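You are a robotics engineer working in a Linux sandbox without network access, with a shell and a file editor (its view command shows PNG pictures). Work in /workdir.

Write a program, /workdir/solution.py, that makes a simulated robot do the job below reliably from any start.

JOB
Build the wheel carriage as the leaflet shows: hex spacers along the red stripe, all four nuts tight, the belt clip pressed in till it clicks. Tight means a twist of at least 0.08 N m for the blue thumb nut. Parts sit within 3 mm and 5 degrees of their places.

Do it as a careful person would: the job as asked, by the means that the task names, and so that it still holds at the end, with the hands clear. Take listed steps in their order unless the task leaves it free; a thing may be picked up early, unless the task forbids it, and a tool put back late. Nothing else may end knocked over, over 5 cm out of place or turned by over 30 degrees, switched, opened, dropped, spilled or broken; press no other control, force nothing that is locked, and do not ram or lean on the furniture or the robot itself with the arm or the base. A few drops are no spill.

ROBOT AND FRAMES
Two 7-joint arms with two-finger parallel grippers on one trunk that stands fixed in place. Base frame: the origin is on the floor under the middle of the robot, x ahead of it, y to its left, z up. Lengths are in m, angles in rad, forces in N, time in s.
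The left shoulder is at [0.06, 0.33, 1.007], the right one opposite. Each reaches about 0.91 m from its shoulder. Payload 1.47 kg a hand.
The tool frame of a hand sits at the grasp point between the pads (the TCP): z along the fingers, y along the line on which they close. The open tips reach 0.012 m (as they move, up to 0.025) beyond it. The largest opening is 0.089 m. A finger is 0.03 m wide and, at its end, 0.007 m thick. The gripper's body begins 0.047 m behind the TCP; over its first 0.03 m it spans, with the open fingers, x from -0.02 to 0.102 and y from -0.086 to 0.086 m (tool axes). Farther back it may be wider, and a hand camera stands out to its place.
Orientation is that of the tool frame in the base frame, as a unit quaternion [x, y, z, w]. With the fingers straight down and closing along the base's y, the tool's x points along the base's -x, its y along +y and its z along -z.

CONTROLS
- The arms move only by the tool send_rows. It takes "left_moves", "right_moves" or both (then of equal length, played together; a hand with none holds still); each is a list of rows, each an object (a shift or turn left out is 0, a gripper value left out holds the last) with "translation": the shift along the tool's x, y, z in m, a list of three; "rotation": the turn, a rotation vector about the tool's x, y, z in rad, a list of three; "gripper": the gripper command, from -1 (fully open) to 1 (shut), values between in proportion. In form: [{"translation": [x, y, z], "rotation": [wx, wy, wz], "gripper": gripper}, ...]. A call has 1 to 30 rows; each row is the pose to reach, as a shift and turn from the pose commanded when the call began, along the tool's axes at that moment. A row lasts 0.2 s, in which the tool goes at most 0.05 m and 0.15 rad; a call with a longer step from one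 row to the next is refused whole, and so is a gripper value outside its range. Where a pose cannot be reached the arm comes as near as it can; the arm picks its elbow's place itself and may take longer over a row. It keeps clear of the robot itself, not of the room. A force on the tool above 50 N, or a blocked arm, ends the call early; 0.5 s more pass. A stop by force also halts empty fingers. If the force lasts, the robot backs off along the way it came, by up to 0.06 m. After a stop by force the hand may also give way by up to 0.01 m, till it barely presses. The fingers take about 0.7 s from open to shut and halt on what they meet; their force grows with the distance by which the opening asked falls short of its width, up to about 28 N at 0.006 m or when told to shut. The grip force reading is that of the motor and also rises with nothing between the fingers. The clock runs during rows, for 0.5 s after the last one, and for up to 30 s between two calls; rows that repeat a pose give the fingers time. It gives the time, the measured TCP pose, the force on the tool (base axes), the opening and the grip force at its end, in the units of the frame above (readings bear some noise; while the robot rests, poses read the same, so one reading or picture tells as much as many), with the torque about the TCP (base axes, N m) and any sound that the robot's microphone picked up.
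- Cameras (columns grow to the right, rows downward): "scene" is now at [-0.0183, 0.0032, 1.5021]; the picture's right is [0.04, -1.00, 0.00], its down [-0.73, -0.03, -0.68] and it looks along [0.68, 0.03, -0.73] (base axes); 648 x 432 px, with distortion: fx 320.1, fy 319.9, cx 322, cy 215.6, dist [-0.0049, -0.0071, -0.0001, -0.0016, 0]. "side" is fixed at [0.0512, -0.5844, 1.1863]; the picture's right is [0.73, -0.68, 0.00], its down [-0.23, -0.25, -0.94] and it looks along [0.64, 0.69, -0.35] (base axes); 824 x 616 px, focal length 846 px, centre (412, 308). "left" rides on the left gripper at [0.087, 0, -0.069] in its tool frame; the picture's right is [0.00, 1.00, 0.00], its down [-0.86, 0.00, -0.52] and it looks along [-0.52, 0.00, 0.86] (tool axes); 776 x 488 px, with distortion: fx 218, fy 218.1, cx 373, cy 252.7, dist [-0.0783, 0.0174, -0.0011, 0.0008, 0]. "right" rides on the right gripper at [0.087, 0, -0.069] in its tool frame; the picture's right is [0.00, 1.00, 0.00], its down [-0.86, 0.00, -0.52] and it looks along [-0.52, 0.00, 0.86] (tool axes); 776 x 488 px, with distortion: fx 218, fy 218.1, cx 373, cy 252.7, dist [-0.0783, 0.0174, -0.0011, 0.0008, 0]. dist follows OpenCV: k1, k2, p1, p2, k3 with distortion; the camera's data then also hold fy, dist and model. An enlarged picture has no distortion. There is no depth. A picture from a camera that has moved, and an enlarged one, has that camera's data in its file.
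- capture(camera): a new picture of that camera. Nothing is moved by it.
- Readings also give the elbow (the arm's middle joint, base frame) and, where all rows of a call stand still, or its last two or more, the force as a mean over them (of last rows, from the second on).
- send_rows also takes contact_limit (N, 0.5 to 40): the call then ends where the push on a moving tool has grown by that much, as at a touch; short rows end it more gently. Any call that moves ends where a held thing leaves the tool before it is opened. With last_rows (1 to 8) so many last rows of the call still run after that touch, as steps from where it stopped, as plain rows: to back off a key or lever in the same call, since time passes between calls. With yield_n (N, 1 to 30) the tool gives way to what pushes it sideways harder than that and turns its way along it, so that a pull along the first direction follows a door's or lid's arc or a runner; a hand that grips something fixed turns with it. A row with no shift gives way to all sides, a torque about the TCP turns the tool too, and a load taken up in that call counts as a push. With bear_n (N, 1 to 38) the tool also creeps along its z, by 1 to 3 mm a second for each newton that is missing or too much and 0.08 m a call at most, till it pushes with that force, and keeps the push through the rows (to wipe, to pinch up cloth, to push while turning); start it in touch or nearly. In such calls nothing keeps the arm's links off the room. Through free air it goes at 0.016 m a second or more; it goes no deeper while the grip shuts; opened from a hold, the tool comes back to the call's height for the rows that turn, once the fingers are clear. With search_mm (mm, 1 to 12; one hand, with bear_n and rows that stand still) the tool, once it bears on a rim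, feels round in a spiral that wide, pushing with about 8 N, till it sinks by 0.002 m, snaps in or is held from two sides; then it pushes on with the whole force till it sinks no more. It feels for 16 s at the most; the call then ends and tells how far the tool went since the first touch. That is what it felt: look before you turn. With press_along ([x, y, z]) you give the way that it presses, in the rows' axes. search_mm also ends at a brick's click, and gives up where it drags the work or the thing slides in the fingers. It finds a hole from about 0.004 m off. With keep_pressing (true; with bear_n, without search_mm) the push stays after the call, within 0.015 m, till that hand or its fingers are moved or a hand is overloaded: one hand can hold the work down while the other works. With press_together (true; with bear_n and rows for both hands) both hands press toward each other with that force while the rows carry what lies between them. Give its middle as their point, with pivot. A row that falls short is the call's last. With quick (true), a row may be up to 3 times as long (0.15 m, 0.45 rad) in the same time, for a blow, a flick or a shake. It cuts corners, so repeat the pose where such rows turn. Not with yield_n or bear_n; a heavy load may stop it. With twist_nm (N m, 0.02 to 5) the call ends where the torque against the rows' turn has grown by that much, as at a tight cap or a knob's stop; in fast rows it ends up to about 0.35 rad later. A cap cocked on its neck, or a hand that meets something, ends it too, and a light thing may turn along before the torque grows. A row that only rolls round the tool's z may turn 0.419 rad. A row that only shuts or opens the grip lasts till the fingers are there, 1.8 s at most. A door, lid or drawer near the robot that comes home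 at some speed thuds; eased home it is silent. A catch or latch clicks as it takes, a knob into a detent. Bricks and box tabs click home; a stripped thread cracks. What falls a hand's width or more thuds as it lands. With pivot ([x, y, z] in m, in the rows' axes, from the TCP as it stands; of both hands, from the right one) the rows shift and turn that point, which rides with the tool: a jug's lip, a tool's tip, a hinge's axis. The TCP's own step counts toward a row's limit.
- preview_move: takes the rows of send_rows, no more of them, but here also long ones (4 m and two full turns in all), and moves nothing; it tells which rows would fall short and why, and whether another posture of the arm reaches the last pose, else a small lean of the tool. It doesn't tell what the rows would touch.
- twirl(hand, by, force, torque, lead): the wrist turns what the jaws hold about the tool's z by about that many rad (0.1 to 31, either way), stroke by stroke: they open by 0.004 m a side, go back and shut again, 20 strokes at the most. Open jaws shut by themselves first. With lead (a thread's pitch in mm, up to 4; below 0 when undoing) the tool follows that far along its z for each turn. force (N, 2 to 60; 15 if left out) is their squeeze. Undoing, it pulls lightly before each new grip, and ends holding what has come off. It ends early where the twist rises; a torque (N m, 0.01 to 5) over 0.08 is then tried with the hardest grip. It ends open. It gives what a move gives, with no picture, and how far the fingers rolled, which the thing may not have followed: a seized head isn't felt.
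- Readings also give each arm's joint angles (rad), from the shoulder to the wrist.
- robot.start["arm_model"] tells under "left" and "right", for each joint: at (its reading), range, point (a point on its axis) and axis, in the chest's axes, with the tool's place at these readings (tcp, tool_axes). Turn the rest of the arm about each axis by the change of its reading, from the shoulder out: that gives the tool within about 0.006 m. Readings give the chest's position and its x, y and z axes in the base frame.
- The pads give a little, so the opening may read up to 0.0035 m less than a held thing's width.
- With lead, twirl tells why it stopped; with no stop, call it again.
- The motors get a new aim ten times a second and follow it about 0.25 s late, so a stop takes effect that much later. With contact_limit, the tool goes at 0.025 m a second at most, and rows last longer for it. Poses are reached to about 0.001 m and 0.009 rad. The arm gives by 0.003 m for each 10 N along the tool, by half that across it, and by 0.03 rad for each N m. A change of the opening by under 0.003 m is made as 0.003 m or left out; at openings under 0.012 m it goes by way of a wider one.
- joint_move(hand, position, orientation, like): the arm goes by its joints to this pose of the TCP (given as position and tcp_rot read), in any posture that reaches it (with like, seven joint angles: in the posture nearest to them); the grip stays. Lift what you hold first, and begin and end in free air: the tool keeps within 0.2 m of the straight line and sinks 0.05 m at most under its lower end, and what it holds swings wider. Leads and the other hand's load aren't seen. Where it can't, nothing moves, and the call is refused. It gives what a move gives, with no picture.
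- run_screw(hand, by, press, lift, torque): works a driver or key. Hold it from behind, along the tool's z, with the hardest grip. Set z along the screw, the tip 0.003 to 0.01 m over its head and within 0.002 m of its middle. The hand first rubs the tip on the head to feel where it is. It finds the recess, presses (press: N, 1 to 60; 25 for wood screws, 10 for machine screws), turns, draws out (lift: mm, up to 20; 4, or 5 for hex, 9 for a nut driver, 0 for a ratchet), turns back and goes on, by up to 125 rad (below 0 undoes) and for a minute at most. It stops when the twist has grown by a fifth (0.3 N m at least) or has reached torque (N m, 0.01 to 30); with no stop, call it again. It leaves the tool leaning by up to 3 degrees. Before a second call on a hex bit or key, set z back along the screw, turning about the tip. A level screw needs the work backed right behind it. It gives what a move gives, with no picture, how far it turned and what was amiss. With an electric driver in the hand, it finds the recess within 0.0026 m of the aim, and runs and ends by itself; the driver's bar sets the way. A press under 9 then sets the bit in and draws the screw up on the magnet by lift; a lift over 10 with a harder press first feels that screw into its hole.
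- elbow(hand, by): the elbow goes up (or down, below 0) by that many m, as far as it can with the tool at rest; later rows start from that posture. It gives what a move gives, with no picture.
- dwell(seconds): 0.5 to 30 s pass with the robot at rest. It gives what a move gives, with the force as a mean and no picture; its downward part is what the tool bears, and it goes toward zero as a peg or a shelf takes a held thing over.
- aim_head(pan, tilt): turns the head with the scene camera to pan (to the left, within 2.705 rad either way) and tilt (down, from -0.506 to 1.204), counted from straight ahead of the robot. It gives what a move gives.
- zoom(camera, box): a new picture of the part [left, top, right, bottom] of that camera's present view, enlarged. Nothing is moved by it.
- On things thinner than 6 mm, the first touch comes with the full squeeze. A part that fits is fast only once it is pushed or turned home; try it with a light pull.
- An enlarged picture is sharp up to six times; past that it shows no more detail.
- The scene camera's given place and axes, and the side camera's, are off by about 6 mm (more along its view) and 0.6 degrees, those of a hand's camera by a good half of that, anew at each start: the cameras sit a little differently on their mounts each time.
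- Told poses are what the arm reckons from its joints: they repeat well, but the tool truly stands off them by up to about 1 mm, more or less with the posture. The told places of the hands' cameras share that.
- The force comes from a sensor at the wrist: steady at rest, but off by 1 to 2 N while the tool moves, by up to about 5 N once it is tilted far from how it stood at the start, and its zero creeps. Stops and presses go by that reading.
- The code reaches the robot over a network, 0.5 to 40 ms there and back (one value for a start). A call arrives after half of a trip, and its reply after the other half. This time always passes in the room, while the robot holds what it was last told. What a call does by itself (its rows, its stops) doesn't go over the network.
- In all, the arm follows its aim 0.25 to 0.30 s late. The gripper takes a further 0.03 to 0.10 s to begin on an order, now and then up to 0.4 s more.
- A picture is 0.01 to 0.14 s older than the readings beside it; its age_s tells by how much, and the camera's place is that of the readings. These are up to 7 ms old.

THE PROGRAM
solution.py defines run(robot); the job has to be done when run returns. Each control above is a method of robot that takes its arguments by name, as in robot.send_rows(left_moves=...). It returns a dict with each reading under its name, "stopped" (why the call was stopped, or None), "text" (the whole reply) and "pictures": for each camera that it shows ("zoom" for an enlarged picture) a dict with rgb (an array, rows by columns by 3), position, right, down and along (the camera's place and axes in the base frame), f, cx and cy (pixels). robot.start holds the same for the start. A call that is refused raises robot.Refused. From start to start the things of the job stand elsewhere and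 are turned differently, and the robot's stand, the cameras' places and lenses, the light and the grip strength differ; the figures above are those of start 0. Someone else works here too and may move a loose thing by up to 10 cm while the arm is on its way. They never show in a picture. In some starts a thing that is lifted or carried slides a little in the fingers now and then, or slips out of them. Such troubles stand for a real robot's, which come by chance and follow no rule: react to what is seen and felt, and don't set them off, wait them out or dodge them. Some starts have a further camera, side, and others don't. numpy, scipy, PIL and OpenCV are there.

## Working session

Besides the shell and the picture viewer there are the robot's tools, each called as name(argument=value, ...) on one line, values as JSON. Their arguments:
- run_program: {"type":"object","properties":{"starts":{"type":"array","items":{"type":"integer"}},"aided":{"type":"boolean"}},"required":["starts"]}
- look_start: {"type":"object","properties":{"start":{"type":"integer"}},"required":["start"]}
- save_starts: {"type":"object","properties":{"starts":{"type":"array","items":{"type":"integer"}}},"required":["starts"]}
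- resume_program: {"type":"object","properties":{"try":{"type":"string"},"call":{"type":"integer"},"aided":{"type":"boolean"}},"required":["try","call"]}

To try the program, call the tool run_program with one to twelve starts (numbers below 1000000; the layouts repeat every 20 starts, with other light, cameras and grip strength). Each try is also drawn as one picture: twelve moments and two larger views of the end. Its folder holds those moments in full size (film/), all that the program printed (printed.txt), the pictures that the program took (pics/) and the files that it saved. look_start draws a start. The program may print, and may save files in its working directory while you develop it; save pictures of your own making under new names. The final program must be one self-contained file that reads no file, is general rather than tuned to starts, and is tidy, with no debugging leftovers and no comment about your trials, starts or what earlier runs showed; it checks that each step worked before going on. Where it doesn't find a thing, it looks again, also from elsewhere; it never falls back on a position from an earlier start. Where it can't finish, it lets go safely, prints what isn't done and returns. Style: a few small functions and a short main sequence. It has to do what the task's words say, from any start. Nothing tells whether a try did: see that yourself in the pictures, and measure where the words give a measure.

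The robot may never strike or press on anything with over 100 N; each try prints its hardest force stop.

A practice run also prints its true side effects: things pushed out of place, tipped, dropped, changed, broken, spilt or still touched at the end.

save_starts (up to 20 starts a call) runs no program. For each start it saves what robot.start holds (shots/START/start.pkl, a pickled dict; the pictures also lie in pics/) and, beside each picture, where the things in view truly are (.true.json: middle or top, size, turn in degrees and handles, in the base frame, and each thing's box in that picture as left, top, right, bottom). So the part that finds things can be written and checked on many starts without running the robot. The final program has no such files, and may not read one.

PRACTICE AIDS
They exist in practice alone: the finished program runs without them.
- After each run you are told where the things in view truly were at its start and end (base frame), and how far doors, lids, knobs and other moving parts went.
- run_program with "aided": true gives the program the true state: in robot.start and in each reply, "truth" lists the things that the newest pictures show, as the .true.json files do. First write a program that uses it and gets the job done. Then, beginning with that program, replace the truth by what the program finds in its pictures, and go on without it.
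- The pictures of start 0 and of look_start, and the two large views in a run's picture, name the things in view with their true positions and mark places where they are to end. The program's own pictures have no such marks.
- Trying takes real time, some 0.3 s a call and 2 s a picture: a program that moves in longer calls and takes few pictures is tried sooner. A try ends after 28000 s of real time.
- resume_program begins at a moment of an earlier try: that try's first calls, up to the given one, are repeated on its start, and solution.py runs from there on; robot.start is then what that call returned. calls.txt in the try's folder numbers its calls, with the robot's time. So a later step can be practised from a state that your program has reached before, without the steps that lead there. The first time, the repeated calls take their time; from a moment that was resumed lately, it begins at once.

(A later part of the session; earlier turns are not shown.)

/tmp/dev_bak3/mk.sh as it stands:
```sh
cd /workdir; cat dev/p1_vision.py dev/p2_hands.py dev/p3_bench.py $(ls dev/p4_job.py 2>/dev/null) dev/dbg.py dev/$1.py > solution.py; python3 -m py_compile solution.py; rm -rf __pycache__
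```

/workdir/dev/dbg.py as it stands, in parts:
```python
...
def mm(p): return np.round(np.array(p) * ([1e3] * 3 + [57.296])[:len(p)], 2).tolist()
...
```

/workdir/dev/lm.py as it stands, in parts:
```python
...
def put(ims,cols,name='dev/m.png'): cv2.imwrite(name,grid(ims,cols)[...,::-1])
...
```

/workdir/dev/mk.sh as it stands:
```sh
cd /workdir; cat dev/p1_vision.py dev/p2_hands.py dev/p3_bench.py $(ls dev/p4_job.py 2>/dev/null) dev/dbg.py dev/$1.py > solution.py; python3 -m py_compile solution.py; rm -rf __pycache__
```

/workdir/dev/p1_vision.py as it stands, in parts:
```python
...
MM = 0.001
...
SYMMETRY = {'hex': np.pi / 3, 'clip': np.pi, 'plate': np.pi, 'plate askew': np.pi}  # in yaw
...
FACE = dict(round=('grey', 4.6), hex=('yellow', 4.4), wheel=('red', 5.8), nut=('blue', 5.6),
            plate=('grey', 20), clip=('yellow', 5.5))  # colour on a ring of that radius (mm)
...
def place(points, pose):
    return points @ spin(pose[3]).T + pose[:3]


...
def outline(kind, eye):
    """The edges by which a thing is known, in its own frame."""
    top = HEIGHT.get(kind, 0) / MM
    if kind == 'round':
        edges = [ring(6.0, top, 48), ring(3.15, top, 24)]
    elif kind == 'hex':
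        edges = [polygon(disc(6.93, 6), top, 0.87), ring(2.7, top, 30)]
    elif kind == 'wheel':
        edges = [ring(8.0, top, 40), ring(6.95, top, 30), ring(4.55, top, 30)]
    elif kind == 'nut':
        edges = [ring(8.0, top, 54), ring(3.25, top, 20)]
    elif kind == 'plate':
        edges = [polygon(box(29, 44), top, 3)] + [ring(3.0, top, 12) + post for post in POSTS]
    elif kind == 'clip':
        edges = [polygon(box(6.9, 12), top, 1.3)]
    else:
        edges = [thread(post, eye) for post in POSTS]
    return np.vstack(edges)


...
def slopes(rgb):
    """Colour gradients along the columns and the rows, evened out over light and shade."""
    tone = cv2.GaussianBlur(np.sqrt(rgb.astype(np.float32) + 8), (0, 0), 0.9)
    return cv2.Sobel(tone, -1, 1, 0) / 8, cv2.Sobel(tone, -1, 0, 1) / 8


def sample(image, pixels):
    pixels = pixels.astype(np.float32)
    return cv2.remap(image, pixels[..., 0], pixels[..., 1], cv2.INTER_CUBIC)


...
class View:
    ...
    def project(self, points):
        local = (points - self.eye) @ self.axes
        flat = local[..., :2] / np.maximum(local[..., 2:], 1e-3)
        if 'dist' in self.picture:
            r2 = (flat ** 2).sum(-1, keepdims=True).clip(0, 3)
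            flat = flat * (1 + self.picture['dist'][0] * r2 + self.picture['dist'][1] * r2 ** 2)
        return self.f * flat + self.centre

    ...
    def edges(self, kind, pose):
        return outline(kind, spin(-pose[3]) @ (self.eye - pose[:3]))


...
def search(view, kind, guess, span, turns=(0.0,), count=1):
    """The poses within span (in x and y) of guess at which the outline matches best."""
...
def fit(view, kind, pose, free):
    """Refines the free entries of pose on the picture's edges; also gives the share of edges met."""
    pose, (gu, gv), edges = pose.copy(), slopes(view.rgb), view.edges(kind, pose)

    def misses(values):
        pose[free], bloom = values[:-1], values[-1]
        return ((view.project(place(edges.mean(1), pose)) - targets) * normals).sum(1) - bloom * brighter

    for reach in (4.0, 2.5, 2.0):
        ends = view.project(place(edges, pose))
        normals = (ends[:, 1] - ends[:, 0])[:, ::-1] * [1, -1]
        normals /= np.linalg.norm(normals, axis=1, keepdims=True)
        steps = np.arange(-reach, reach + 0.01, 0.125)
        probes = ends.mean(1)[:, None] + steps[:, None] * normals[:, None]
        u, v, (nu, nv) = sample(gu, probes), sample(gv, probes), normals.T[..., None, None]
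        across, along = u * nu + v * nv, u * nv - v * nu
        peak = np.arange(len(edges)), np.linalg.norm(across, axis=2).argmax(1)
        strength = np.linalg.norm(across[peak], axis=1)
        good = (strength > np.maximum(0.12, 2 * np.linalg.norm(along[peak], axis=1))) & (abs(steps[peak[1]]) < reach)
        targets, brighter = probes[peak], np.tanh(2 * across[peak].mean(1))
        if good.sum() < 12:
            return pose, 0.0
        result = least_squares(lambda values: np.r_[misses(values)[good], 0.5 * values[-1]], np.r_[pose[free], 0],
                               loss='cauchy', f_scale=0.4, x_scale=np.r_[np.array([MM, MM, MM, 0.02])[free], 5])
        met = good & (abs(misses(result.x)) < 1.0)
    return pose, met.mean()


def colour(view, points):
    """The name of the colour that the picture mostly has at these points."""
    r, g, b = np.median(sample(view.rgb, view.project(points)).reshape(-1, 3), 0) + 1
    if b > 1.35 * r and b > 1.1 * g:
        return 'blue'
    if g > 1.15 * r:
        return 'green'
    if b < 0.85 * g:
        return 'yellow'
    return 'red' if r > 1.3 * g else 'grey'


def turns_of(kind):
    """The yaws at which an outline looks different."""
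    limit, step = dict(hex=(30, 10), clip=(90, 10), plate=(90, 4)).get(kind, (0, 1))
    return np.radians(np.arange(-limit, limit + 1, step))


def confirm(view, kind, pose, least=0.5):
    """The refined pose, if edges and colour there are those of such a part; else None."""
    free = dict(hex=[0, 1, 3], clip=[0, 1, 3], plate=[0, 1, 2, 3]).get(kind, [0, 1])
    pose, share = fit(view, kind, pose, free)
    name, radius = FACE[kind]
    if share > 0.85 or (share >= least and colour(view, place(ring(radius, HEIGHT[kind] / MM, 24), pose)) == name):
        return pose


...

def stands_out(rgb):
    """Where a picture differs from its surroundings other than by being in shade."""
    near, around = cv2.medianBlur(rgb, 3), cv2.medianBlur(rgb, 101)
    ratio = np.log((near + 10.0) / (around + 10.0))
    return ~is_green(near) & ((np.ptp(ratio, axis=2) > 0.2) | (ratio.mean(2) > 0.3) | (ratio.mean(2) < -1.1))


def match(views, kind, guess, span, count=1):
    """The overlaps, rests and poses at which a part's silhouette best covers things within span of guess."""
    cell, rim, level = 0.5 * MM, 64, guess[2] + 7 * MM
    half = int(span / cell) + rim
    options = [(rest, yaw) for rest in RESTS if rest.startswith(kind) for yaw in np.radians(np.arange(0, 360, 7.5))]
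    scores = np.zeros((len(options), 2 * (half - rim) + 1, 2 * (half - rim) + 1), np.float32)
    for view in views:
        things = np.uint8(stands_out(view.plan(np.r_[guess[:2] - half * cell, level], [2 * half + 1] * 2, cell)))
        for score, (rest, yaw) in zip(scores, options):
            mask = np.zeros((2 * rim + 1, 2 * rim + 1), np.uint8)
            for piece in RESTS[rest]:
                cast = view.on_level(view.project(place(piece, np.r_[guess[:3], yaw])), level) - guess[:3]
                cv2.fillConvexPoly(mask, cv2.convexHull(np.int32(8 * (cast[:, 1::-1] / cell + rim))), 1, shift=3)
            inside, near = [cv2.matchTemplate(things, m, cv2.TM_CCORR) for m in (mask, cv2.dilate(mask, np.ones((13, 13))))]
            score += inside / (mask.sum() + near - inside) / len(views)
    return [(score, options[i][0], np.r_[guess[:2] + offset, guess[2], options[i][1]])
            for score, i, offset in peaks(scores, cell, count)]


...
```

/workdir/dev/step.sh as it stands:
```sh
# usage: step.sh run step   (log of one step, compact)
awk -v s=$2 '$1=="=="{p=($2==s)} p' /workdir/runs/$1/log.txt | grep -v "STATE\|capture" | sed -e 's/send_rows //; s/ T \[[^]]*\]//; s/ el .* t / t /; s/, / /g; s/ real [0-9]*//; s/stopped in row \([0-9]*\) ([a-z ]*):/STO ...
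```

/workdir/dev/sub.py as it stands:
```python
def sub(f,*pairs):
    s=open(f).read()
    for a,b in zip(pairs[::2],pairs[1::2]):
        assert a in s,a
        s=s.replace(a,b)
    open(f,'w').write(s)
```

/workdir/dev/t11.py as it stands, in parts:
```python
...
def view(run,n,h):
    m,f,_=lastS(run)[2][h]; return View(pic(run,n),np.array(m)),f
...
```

```bash
cd /workdir; cat dev/t11.py; cat dev/lm.py; ls runs/022*; grep -v STATE runs/022*/log.txt | cut -c1-260 | head -60
```

```text
import sys,time; sys.path.insert(0,'dev'); sys.path.insert(0,'.')
from lm import *
import solution as S
from solution import *
def lastS(run): return eval([l for l in open(f'runs/{run}/log.txt') if l.startswith('STATE')][-1][6:])
def view(run,n,h):
    m,f,_=lastS(run)[2][h]; return View(pic(run,n),np.array(m)),f
if __name__=='__main__':
  for run,ns,kind,xy in (('020_start10',(218,220),'nut',(.751,-.053)),('020_start10',(224,),'nut',(.703,-.029)),('020_start7',(185,187),'clip',(.776,-.172)),('019_start3',(115,),'round',(.625,.187)),('019_start6',(92,),'hex',(.76,.071))):
    vs=[view(run,n,int(xy[1]<0)) for n in ns]; t=time.time(); g=np.r_[xy,vs[0][1],0]
    print(run,[(round(float(q),2),r,mm(p)) for q,r,p in match([v for v,_ in vs],kind,g,0.015)],[(round(float(q),2),mm(p)) for q,p in suspects(vs[0][0],kind,g,0.043)],round(time.time()-t,1))
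  # wide base search from overviews
  class H:
    def look(s,p,z): return s.v
  class B: covered=False
  for run in ('019_start4','019_start5'):
    L=[l.split() for l in open(f'runs/{run}/log.txt')]
    ns=[int(w[0]) for i,w in enumerate(L) if w[1:3]==['zoom','left'] and int(w[0])>56 and pic(run,int(w[0]))['f']<450]
    base=np.array(lastS(run)[1])
    for n in ns[::3]:
        h=H(); h.v=view(run,n,0)[0]; t=time.time(); p=see_base(B,h,base+[0.05,-0.05,0,0.2],0.11); print(run,n,p if p is None else mm(p-base),round(time.time()-t,1))
import sys,pickle,cv2,numpy as np
def grid(ims,cols):
    h=max(i.shape[0] for i in ims); w=max(i.shape[1] for i in ims)
    rows=(len(ims)+cols-1)//cols
    out=np.zeros((rows*h,cols*w,3),np.uint8)
    for k,i in enumerate(ims):
        r,c=divmod(k,cols); out[r*h:r*h+i.shape[0],c*w:c*w+i.shape[1]]=i
    return out
def put(ims,cols,name='dev/m.png'): cv2.imwrite(name,grid(ims,cols)[...,::-1])
def load(run): return pickle.load(open(f'runs/{run}/log.pkl','rb'))
import json,glob
def pic(run,n):
    calls=[int(l.split()[0]) for l in open(f'runs/{run}/log.txt') if l.split()[1:2] in (['zoom'],['capture']) and 'REFUSED' not in l]
    fs=sorted([f for f in glob.glob(f'runs/{run}/pics/*.json') if not f.split('/')[-1].startswith('000_')],key=lambda f:int(f.split('/')[-1].split('_')[0]))
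    f=fs[len(fs)-len(calls)+calls.index(n)]
    p={k:(np.array(v) if isinstance(v,list) else v) for k,v in json.load(open(f)).items()}
    p['rgb']=np.ascontiguousarray(cv2.imread(f.replace('.json','.png'))[...,::-1]); return p
def show(run,ns,cols=2,scale=1.0):
    ims=[]
    for n in ns:
        im=cv2.resize(pic(run,n)['rgb'],None,fx=scale,fy=scale,interpolation=cv2.INTER_AREA); cv2.putText(im,str(n),(5,20),0,0.6,(255,255,0),2); ims.append(im)
    put(ims,cols)
if __name__=='__main__': show(sys.argv[1],list(map(int,sys.argv[4:])),int(sys.argv[2]),float(sys.argv[3]))
runs/022_start13:
calls.txt
film
film.png
log.txt
pics
printed.txt
solution.py

runs/022_start14:
calls.txt
film
film.png
log.txt
pics
printed.txt
solution.py

runs/022_start15:
calls.txt
film
film.png
log.txt
pics
printed.txt
solution.py
runs/022_start13/log.txt:== 0 get_ready 
runs/022_start13/log.txt:1 send_rows left 6  p [435.6, 219.9, 1017.3] e [-0.1, 0.0, 0.0] F [-0.1, 0.1, 0.1] T [-0.01, -0.02, 0.0] w 88.8 0.1 el [0.04, 0.37, 1.3] q7 -2.772 t 1.8 real 1  
runs/022_start13/log.txt:2 send_rows left 4  p [420.4, 220.2, 1016.9] e [-0.1, 0.0, 0.0] F [0.1, -0.2, -0.1] T [0.04, 0.01, -0.01] w 88.8 0.2 el [0.02, 0.38, 1.3] q7 -2.751 t 3.2 real 2  
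runs/022_start13/log.txt:3 send_rows right 6  p [431.4, -219.2, 1017.4] e [-0.1, -0.1, -0.1] F [0.1, -0.1, 0.0] T [0.02, 0.03, 0.0] w 88.8 0.1 el [0.08, -0.46, 1.28] q7 -2.473 t 5.0 real 3  
runs/022_start13/log.txt:4 send_rows right 4  p [420.7, -220.8, 1016.6] e [-0.1, -0.1, -0.1] F [0.2, 0.0, -0.4] T [0.01, 0.03, 0.01] w 88.8 0.0 el [0.07, -0.47, 1.27] q7 -2.45 t 6.4 real 4  
runs/022_start13/log.txt:5 joint_move left 0 {'position': [0.5799999237060548, 0.23749992370605477, 0.9650000000000002], 'orientation': [-0.04997916927067833, 0.9987502603949662, 0.0, 0.0], 'like': [-0.2, 0.4, 0.4, 1.8, -0.15, 1.1, np.float64(-2.72395664447858
runs/022_start13/log.txt:6 joint_move right 0 {'position': [0.5799999237060548, -0.26250007629394523, 0.9650000000000002], 'orientation': [0.04997916927067833, 0.9987502603949662, 0.0, 0.0], 'like': [-0.2, 0.4, 0.4, 1.8, -0.15, 1.1, np.float64(-2.7709142378616
runs/022_start13/log.txt:7 send_rows right 8  p [660.5, -172.8, 965.0] e [-0.5, -14.9, 0.2] F [0.0, -0.2, 0.3] T [0.03, 0.02, 0.0] w 88.8 0.0 el [0.21, -0.33, 1.26] q7 -2.658 t 15.3 real 14  
runs/022_start13/log.txt:8 zoom right 
runs/022_start13/log.txt:9 zoom right 
runs/022_start13/log.txt:10 send_rows right 7  p [632.5, -189.1, 925.2] e [-5.6, 0.1, -0.1] F [0.1, 0.1, -0.4] T [-0.01, 0.01, 0.01] w 88.8 0.0 el [0.24, -0.33, 1.25] q7 -2.646 t 18.2 real 18  
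runs/022_start13/log.txt:11 zoom right 
runs/022_start13/log.txt:12 send_rows right 7  p [632.7, -188.3, 825.1] e [-5.6, 0.1, -0.1] F [0.2, -0.1, 0.0] T [0.01, 0.03, 0.0] w 88.8 0.1 el [0.27, -0.34, 1.22] q7 -2.597 t 20.5 real 21  
runs/022_start13/log.txt:13 zoom right 
runs/022_start13/log.txt:14 send_rows right 12  p [633.2, -189.2, 845.4] e [-45.9, 0.0, 0.1] F [0.0, -0.1, 0.2] T [0.02, 0.0, 0.0] w 88.8 0.1 el [0.26, -0.32, 1.23] q7 -1.962 t 23.9 real 25  
runs/022_start13/log.txt:15 zoom right 
runs/022_start13/log.txt:16 send_rows right 13  p [632.1, -188.7, 845.3] e [-91.9, 0.2, 0.1] F [-0.1, -0.2, 0.2] T [0.04, -0.02, -0.01] w 88.8 0.1 el [0.25, -0.31, 1.23] q7 -1.215 t 27.5 real 28  
runs/022_start13/log.txt:17 zoom right 
runs/022_start13/log.txt:18 send_rows right 8  p [632.1, -188.8, 845.6] e [-91.6, -20.4, -0.0] F [0.1, -0.4, -0.2] T [0.05, 0.01, -0.01] w 88.8 0.1 el [0.26, -0.26, 1.21] q7 -0.977 t 30.1 real 31  
runs/022_start13/log.txt:19 zoom right 
runs/022_start13/log.txt:20 send_rows right 21  p [631.9, -188.0, 825.4] e [-5.8, -23.3, -0.1] F [-0.3, 0.0, 0.4] T [0.01, 0.0, 0.0] w 88.8 0.1 el [0.23, -0.32, 1.25] q7 -2.187 t 35.3 real 36  
runs/022_start13/log.txt:21 zoom right 
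runs/022_start13/log.txt:22 send_rows right 10  p [631.8, -188.8, 865.7] e [-5.5, 11.4, 0.0] F [0.0, -0.1, -0.3] T [0.02, 0.01, -0.01] w 88.8 0.0 el [0.29, -0.34, 1.2] q7 -2.66 t 38.2 real 39  
runs/022_start13/log.txt:23 zoom right 
runs/022_start13/log.txt:24 send_rows right 9  p [581.2, -262.8, 965.5] e [-5.5, 0.5, 0.1] F [0.0, -0.2, -0.3] T [0.03, 0.0, 0.0] w 88.8 0.0 el [0.17, -0.34, 1.28] q7 -2.827 t 41.0 real 42  
runs/022_start13/log.txt:25 send_rows left 8  p [659.8, 148.0, 965.6] e [0.3, -14.9, -0.1] F [-0.1, -0.3, -0.3] T [0.06, -0.03, 0.02] w 88.8 0.0 el [0.21, 0.32, 1.26] q7 -2.634 t 43.2 real 43  
runs/022_start13/log.txt:26 zoom left 
runs/022_start13/log.txt:27 zoom left 
runs/022_start13/log.txt:28 send_rows left 7  p [678.0, 175.1, 924.7] e [5.7, -0.0, 0.3] F [-0.1, -0.1, -0.2] T [0.02, -0.03, 0.01] w 88.8 0.1 el [0.28, 0.32, 1.21] q7 -2.655 t 46.2 real 48  
runs/022_start13/log.txt:29 zoom left 
runs/022_start13/log.txt:30 send_rows left 7  p [678.2, 173.8, 824.9] e [5.7, 0.1, -0.1] F [-0.2, -0.1, -0.1] T [0.01, -0.04, 0.0] w 88.8 0.0 el [0.3, 0.32, 1.19] q7 -2.627 t 48.6 real 51  
runs/022_start13/log.txt:31 zoom left 
runs/022_start13/log.txt:32 send_rows left 12  p [677.4, 174.7, 844.2] e [45.8, 0.0, -0.1] F [0.1, -0.1, -0.1] T [0.02, 0.0, 0.0] w 88.8 0.0 el [0.29, 0.3, 1.2] q7 -1.984 t 52.1 real 54  
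runs/022_start13/log.txt:33 zoom left 
runs/022_start13/log.txt:34 send_rows left 13  p [678.2, 173.8, 844.4] e [91.6, -0.2, 0.1] F [-0.1, -0.2, -0.1] T [0.02, -0.02, -0.01] w 88.8 0.0 el [0.28, 0.29, 1.2] q7 -1.241 t 55.8 real 58  
runs/022_start13/log.txt:35 zoom left 
runs/022_start13/log.txt:36 send_rows left 7  p [678.2, 173.6, 844.3] e [91.6, -20.0, 0.3] F [0.0, 0.2, 0.0] T [-0.01, 0.01, 0.02] w 88.8 0.1 el [0.29, 0.24, 1.17] q7 -1.063 t 58.2 real 60  
runs/022_start13/log.txt:37 zoom left 
runs/022_start13/log.txt:38 send_rows left 21  p [677.7, 174.4, 825.1] e [5.9, -22.6, -0.1] F [0.0, -0.1, -0.3] T [0.03, 0.0, 0.02] w 88.8 0.0 el [0.26, 0.31, 1.23] q7 -2.286 t 63.5 real 65  
runs/022_start13/log.txt:39 zoom left 
runs/022_start13/log.txt:40 send_rows left 10  p [677.2, 174.0, 864.0] e [5.8, 11.4, 0.2] F [-0.2, -0.1, -0.1] T [0.02, -0.03, -0.02] w 88.8 0.0 el [0.32, 0.31, 1.15] q7 -2.679 t 66.6 real 70  
runs/022_start13/log.txt:41 zoom left 
runs/022_start13/log.txt:== 1 bring_base 
runs/022_start13/log.txt:42 send_rows left 9  p [659.8, 148.3, 965.4] e [0.0, -14.9, -0.1] F [0.0, 0.1, -0.2] T [0.01, -0.02, 0.01] w 88.8 0.0 el [0.22, 0.32, 1.26] q7 -2.618 t 69.5 real 73  
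runs/022_start13/log.txt:43 zoom left 
runs/022_start13/log.txt:44 send_rows left 11  p [714.8, -9.0, 857.8] e [1.0, -9.5, -0.1] F [-0.3, -0.1, -0.3] T [0.03, -0.05, 0.0] w 88.8 0.2 el [0.32, 0.22, 1.11] q7 -2.454 t 72.3 real 75  
runs/022_start13/log.txt:45 zoom left 
runs/022_start13/log.txt:    fit posts [740.09, -9.85, 747.7, 0.9] share 0.82
runs/022_start13/log.txt:46 send_rows left 18 {'contact_limit': 3} p [716.3, -9.8, 802.3] e [1.5, -9.1, -0.1] F [-0.2, -0.1, -0.2] T [0.02, -0.03, 0.0] w 88.8 0.1 el [0.32, 0.22, 1.09] q7 -2.433 t 76.7 real 80  
runs/022_start13/log.txt:47 send_rows left 1  p [716.2, -10.2, 802.7] e [1.5, -9.1, -0.2] F [0.0, -0.7, 1.7] T [0.11, -0.02, 0.0] w 68.9 27.9 el [0.32, 0.22, 1.09] q7 -2.433 t 78.5 real 85  
runs/022_start13/log.txt:48 send_rows left 4  p [716.5, -9.9, 805.4] e [1.5, -8.9, -0.1] F [-0.2, -0.2, -1.4] T [0.05, 0.0, 0.01] w 68.9 27.8 el [0.32, 0.22, 1.09] q7 -2.436 t 79.9 real 88  
runs/022_start13/log.txt:49 send_rows left 15  p [611.2, -12.3, 807.4] e [0.6, -8.9, -0.0] F [0.1, -0.1, -1.5] T [0.04, 0.04, 0.01] w 68.9 27.4 el [0.28, 0.25, 1.19] q7 -2.241 t 83.4 real 92  
runs/022_start13/log.txt:50 send_rows left 8 {'contact_limit': 3} p [611.7, -12.2, 802.8] e [0.6, -8.9, -0.0] F [0.0, 0.1, -0.5] T [-0.03, 0.01, 0.0] w 68.9 28.0 el [0.28, 0.25, 1.19] q7 -2.239 t 85.6 real 97  
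runs/022_start13/log.txt:51 send_rows left 1  p [611.6, -12.3, 801.8] e [0.6, -9.1, -0.2] F [-0.1, 0.0, -0.2] T [0.02, -0.02, 0.0] w 88.8 0.0 el [0.28, 0.25, 1.19] q7 -2.238 t 86.6 real 98  
runs/022_start13/log.txt:52 send_rows left 8  p [611.1, -12.9, 847.7] e [0.6, -9.1, -0.2] F [-0.2, -0.1, -0.3] T [0.03, -0.04, 0.0] w 88.8 0.0 el [0.27, 0.26, 1.2] q7 -2.269 t 88.8 real 100  
runs/022_start13/log.txt:53 zoom left 
runs/022_start13/log.txt:    fit posts [635.66, -11.55, 747.95, -0.54] share 0.85
runs/022_start13/log.txt:54 send_rows left 12  p [660.0, 147.9, 964.8] e [0.0, -15.2, -0.2] F [-0.1, -0.2, -0.2] T [0.06, -0.03, 0.01] w 88.8 0.1 el [0.22, 0.32, 1.26] q7 -2.616 t 92.0 real 103  
runs/022_start13/log.txt:55 zoom left 
runs/022_start13/log.txt:56 zoom left 
```

```bash
cd /workdir; sh dev/step.sh 021_start16 14 150 | grep -v "^[0-9]* left [0-9]* *p\|^[0-9]* right [0-9]* *p" | head -120
```

```text
== 14 put_plate_on 
295 zoom left 
297 zoom left 
    fit plate [792.43 166.94 756.45 -1.3] share 0.30
298 zoom left 
300 left 19 {'cl': 3} p [794.2 167.1 788.4] e [-1.4 -9.1 0.3] F [-0.3 -0.4 -0.3] w 28.8 0.0 t 507.8  
304 left 24 {'cl': 3} p [680.3 177.9 779.4] e [-1.4 -9.1 0.3] F [-0.1 -0.6 0.0] w 18.5 28.2 t 520.1 STOP22 F
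308 zoom left 
    fit plate [687.99 177.76 749.86 -1.35] share 0.47
309 zoom left 
311 left 22 {'cl': 3} p [688.1 177.5 779.6] e [-1.3 0.5 -0.1] F [-0.4 -0.5 0.4] w 28.8 0.0 t 532.6  
315 left 24 {'cl': 3} p [678.8 176.5 780.1] e [-8.1 0.3 0.6] F [-0.8 -0.3 0.2] w 18.5 27.4 t 542.8 STOP21 F
319 zoom left 
    fit plate [683.33 175.75 748.38 -8.18] share 1.00
320 zoom left 
322 left 22 {'cl': 3} p [683.5 175.6 778.3] e [-8.1 -0.1 -0.4] F [-0.3 -0.3 0.3] w 28.8 0.1 t 555.0  
324 zoom left 
    fit plate [683.24 175.43 748.48 -8.17] share 0.80
327 zoom left 
    fit plate [629.41 -6.84 824.66 -0.54] share 0.18
  NOTE SETBACK put_plate_on the plate slid in the fingers
331 left 24 {'cl': 3} p [679.4 177.6 778.4] e [-8.1 -0.0 -0.3] F [0.0 -0.5 0.0] w 18.5 27.9 t 577.0 STOP22 F
337 zoom left 
    fit posts [630.43 -7.42 748.47 0.4] share 0.69
338 zoom left 
    fit plate [629.71 -8.84 786.08 -89.67] share 0.21
  NOTE seated plate None
340 zoom left 
    fit plate [620.91 3.01 799.29 -1.41] share 0.28
    fit plate [629.66 -4.27 800.45 -89.52] share 0.19
    fit plate [761.8 -10.6 1007.63 -268.9] share 0.07
    fit plate [620.24 -19.13 800.43 -1.29] share 0.20
    fit plate [621.2 15.36 799.57 -1.4] share 0.23
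    fit plate [638.52 -4.21 800.62 -89.57] share 0.24
342 zoom left 
344 zoom left 
    fit plate [679.06 177.17 748.49 -8.24] share 1.00
345 zoom left 
347 left 22 {'cl': 3} p [678.8 177.0 778.3] e [-8.1 0.0 0.1] F [-0.5 0.0 0.3] w 29.7 0.0 t 605.0  
349 zoom left 
    fit plate [678.98 176.92 748.45 -8.21] share 0.79
352 zoom left 
    fit plate [628.98 -7.78 824.44 -1.67] share 0.18
  NOTE SETBACK put_plate_on the plate slid in the fingers
356 left 24 {'cl': 3} p [749.3 198.1 778.3] e [-4.9 -0.0 -0.1] F [-0.7 -0.6 0.7] w 18.5 28.0 t 627.7 STOP21 F
362 zoom left 
    fit posts [630.43 -7.24 748.57 0.4] share 0.67
363 zoom left 
    fit plate [632.21 -6.89 782.51 81.26] share 0.10
  NOTE seated plate None
365 zoom left 
    fit plate [621.17 -4.94 799.73 -1.31] share 0.23
    fit plate [630.15 -4.13 800.46 -89.52] share 0.17
    fit plate [621.33 3.74 801.13 -1.42] share 0.27
    fit plate [654.83 -4.71 801.28 -90.3] share 0.09
    fit plate [638.99 -4.11 800.5 -89.58] share 0.23
    fit plate [620.76 -18.52 800.16 -1.37] share 0.19
367 zoom left 
369 zoom left 
    fit plate [749.9 197.82 748.32 -4.94] share 1.00
370 zoom left 
372 left 22 {'cl': 3} p [750.3 198.0 778.5] e [-4.9 0.4 0.4] F [-0.4 -0.1 0.1] w 28.4 0.1 t 654.7  
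374 zoom left 
    fit plate [749.98 198.21 748.59 -4.93] share 0.78
377 zoom left 
    fit plate [629.02 -7.81 824.36 -1.47] share 0.22
  NOTE SETBACK put_plate_on the plate slid in the fingers
381 left 24 {'cl': 3} p [657.6 190.2 778.3] e [-7.8 0.3 0.4] F [-0.1 -0.4 0.4] w 18.5 28.3 t 676.9 STOP21 F
387 zoom left 
    fit posts [630.42 -7.17 748.57 0.42] share 0.66
388 zoom left 
    fit plate [631.18 -6.53 785.27 82.04] share 0.10
  NOTE seated plate None
390 zoom left 
    fit plate [621.15 2.44 798.39 -1.4] share 0.26
    fit plate [656.04 -4.26 800.83 -89.25] share 0.10
    fit plate [1011.44 -692.81 -64.68 160.89] share 0.00
    fit plate [629.9 -4.44 799.72 -89.59] share 0.19
    fit plate [667.29 -22.71 806.57 0.57] share 0.08
    fit plate [620.44 -19.66 800.91 -1.26] share 0.21
392 zoom left 
394 zoom left 
    fit plate [656.85 190.49 748.31 -7.75] share 1.00
395 zoom left 
397 left 22 {'cl': 3} p [657.2 191.5 779.1] e [-7.7 0.1 -0.0] F [-0.4 -0.1 0.2] w 29.7 0.1 t 702.7  
399 zoom left 
    fit plate [657.12 191.22 748.52 -7.72] share 0.80
402 zoom left 
    fit plate [630.19 -6.62 822.41 0.17] share 0.70
  NOTE drift plate [-0.07 0.07 0.08 -0.17]
403 zoom left 
    fit posts [630.54 -7.2 748.58 0.44] share 0.39
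  NOTE aim plate [-0.48 -0.02 -0.31 -0.25]
405 left 11 {'cl': 4} p [630.3 -7.9 818.5] e [0.9 0.1 0.1] F [-0.4 -0.1 0.7] w 18.5 27.9 t 718.5 STOP11 F
  NOTE end plate [-0.54 -0.59 2.09 0.32]
408 zoom left 
    fit plate [630.04 -8.34 785.1 2.13] share 0.33
  NOTE seated plate None
  NOTE SETBACK put_plate_on the plate is not in its place
414 zoom left 
    fit posts [630.46 -7.36 748.38 0.39] share 0.57
415 zoom left 
    fit plate [629.76 -7.76 785.92 0.82] share 0.51
  NOTE seated plate [-0.7 -0.4 0.54 0.43]
```

```bash
cd /workdir; cat > dev/t12.py <<'E'
import sys; sys.path.insert(0,'dev')
from t11 import *
def over(v,kind,poses):
    im=v.rgb.copy()
    for p,c in zip(poses,[(255,0,0),(0,255,0),(0,0,255)]):
        for u in v.project(place(v.edges(kind,p).mean(1),p)): cv2.circle(im,tuple(np.int32(u*8).tolist()),8,c,-1,shift=3)
    return im
def P(*a): return np.array(a)*[1e-3,1e-3,1e-3,np.pi/180]
if __name__=='__main__':
  ims=[]
  for n,g,span in ((327,P(630.4,-7.2,822.9,0.3),3e-3),(297,P(792,167,756.5,-1),10e-3)):
    v,f=view('021_start16',n,0)
    s=search(v,'plate',g,span,turns_of('plate'))[0]; p,q=fit(v,'plate',s,[0,1,2,3]); p2,q2=fit(v,'plate',p,[0,1,2,3]); p3,q3=fit(v,'plate',g,[0,1,2,3])
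    print(mm(s),mm(p),q,mm(p2),q2,mm(p3),q3)
    ims.append(over(v,'plate',[p,p3]))
  put(ims,2)
E
python3 dev/t12.py
```

```text
[632.21, -6.66, 822.9, 2.3] [630.96, -7.1, 824.05, 0.77] 0.7152777777777778 [630.94, -7.1, 824.07, 0.74] 0.7152777777777778 [628.95, -7.13, 823.81, 0.93] 0.4444444444444444
[792.0, 166.76, 756.5, -3.0] [791.69, 166.44, 757.9, -1.3] 0.3888888888888889 [791.69, 166.44, 757.91, -1.3] 0.3888888888888889 [791.67, 166.44, 757.94, -1.29] 0.3888888888888889
```

View /workdir/dev/m.png

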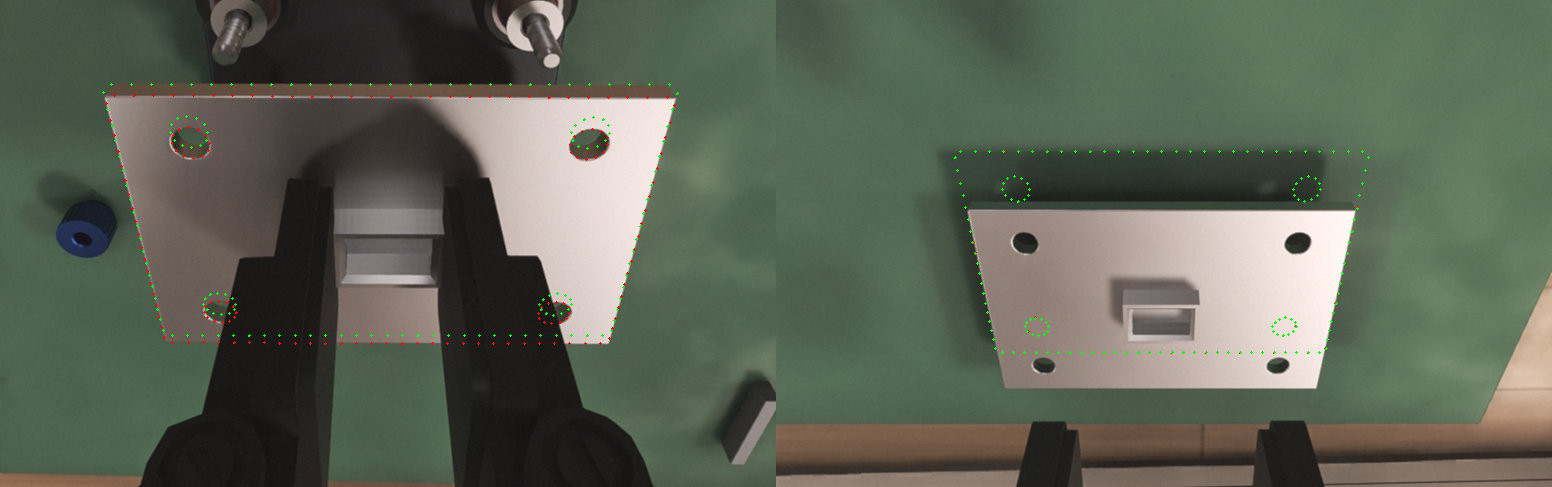

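```bash
cd /workdir; cp -r dev /tmp/dev_bak4; cat > /tmp/ed.py <<'E'
import sys; sys.path.insert(0,'dev')
from sub import sub
sub('dev/p1_vision.py',
'''    pose, (gu, gv), edges = pose.copy(), slopes(view.rgb), view.edges(kind, pose)
''','''    start, pose, (gu, gv), edges = pose, pose.copy(), slopes(view.rgb), view.edges(kind, pose)
''',
'''        met = good & (abs(misses(result.x)) < 1.0)
    return pose, met.mean()
''','''        met = good & (abs(misses(result.x)) < 1.0)
    return (pose, met.mean()) if np.linalg.norm(pose[:3] - start[:3]) < 15 * MM else (start, 0.0)


def fit_plate(view, pose, free):
    """Like fit, begun from several sides: the lower edge of the plate's rim can pass for the upper."""
    starts = [pose + [x, 0, 0, yaw] for x in (0, -1.5 * MM, 1.5 * MM) for yaw in (0, -0.025, 0.025)]
    return max((fit(view, 'plate', start, free) for start in starts), key=lambda found: found[1])
''',
'''def colour(view, points):
    """The name of the colour that the picture mostly has at these points."""
    r, g, b = np.median(sample(view.rgb, view.project(points)).reshape(-1, 3), 0) + 1
    if b > 1.35 * r and b > 1.1 * g:
        return 'blue'
    if g > 1.15 * r:
        return 'green'
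    if b < 0.85 * g:
        return 'yellow'
    return 'red' if r > 1.3 * g else 'grey'
''','''def colour_names(rgb):
    r, g, b = np.moveaxis(rgb + 1.0, -1, 0)
    return np.select([(b > 1.35 * r) & (b > 1.1 * g), g > 1.15 * r, b < 0.85 * g, r > 1.3 * g],
                     ['blue', 'green', 'yellow', 'red'], 'grey')


def colour(view, points):
    """The name of the colour that the picture mostly has at these points."""
    return colour_names(np.median(sample(view.rgb, view.project(points)).reshape(-1, 3), 0)).item()
''',
'''    free = dict(hex=[0, 1, 3], clip=[0, 1, 3], plate=[0, 1, 2, 3]).get(kind, [0, 1])
    pose, share = fit(view, kind, pose, free)
''','''    if kind == 'plate':
        pose, share = fit_plate(view, pose, [0, 1, 2, 3])
    else:
        pose, share = fit(view, kind, pose, [0, 1, 3] if kind in SYMMETRY else [0, 1])
''',
'''def stands_out(rgb):
    """Where a picture differs from its surroundings other than by being in shade."""
    near, around = cv2.medianBlur(rgb, 3), cv2.medianBlur(rgb, 101)
''','''def stands_out(rgb, kind):
    """Where a picture may show such a part: it differs from its surroundings other than by being in shade."""
    near, around = cv2.medianBlur(rgb, 3), cv2.medianBlur(rgb, 101)
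    if kind in ('nut', 'clip'):
        return colour_names(near) == FACE[kind][0]
''',
'''[2 * half + 1] * 2, cell)))''','''[2 * half + 1] * 2, cell), kind))''')
E
python3 /tmp/ed.py; sh dev/mk.sh full; python3 dev/t11.py 2>&1 | cut -c1-300 | head -5; sh dev/step.sh 021_start14 15 150 | grep "zoom\|NOTE" | tr '\n' ';' | cut -c1-2500
```

```text
020_start10 [(0.88, 'nut on its side', [749.5, -53.5, 747.69, 52.5])] [(1.0, [761.91, -28.7, 747.69, 0.0]), (0.87, [750.0, -53.5, 747.69, 52.5]), (0.5, [758.0, -53.0, 747.69, 7.5])] 1.1
020_start10 [(0.92, 'nut on its side', [702.5, -31.0, 747.69, 105.0])] [(0.92, [702.5, -31.0, 747.69, 105.0])] 0.7
020_start7 [(0.94, 'clip', [776.0, -173.0, 748.99, 172.5])] [(1.0, [775.51, -172.74, 748.99, -3.55]), (0.94, [775.5, -173.0, 748.99, 172.5]), (0.78, [783.5, -173.5, 748.99, 187.5]), (0.68, [770.0, -167.0, 748.99, 270.0]), (0.67, [769.5, -178.5, 748.99, 82.5]), (0.63, [780.5, -166.0, 748.99, 270.0]),
019_start3 [(0.75, 'round on its side', [626.0, 187.0, 747.58, 150.0])] [(1.0, [625.32, 186.88, 747.58, 0.0]), (1.0, [654.74, 184.37, 747.58, 0.0]), (0.75, [626.0, 187.0, 747.58, 150.0]), (0.74, [656.0, 185.0, 747.58, 150.0])] 0.8
019_start6 [(0.9, 'hex on its side', [761.5, 70.5, 748.66, 105.0])] [(0.9, [761.5, 70.5, 748.66, 105.0])] 0.6
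323 zoom right ;324 zoom right ;326 zoom right ;327 zoom right ;331 zoom right ;334 zoom right ;  NOTE drift nut [0.02 0.03 0.0 0.0];335 zoom right ;  NOTE aim nut [0.43 -0.45 -0.04 -0.01];  NOTE end nut [0.43 1.0 3.67 -0.01];342 zoom right ;  NOTE seated nut None;  NOTE SETBACK put_on the nut is not in its place;348 zoom right ;349 zoom right ;  NOTE seated nut None;351 zoom right ;353 zoom right ;355 zoom right ;  NOTE match ('nut upside down' np.float32(0.59)) [609.5 29.62 792.06 15.0];356 zoom right ;  NOTE SETBACK put_on the grip missed the nut upside down;366 zoom right ;367 zoom right ;  NOTE seated nut None;369 zoom right ;371 zoom right ;373 zoom right ;  NOTE match ('nut upside down' np.float32(0.6)) [632.42 31.1 791.75 0.0];374 zoom right ;384 zoom right ;386 zoom right ;  NOTE match ('nut on its side' np.float32(0.92)) [662.0 -222.0 747.22 97.5];387 zoom right ;398 zoom right ;400 zoom right ;  NOTE match ('nut on its side' np.float32(0.95)) [648.5 -221.0 747.22 0.0];412 zoom right ;413 zoom right ;417 zoom right ;421 zoom right ;  NOTE drift nut [-0.0 -0.03 0.0 0.0];422 zoom right ;  NOTE aim nut [0.72 -0.27 -0.43 0.33];  NOTE end nut [0.61 0.84 4.46 -0.24];426 zoom right ;  NOTE drift nut [0.08 0.0 0.0 0.0];427 zoom right ;  NOTE aim nut [-0.43 -0.37 -0.21 0.34];  NOTE end nut [0.58 -0.41 2.59 0.23];434 zoom right ;  NOTE seated nut [1.33 1.04 0.0 0.0];
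```

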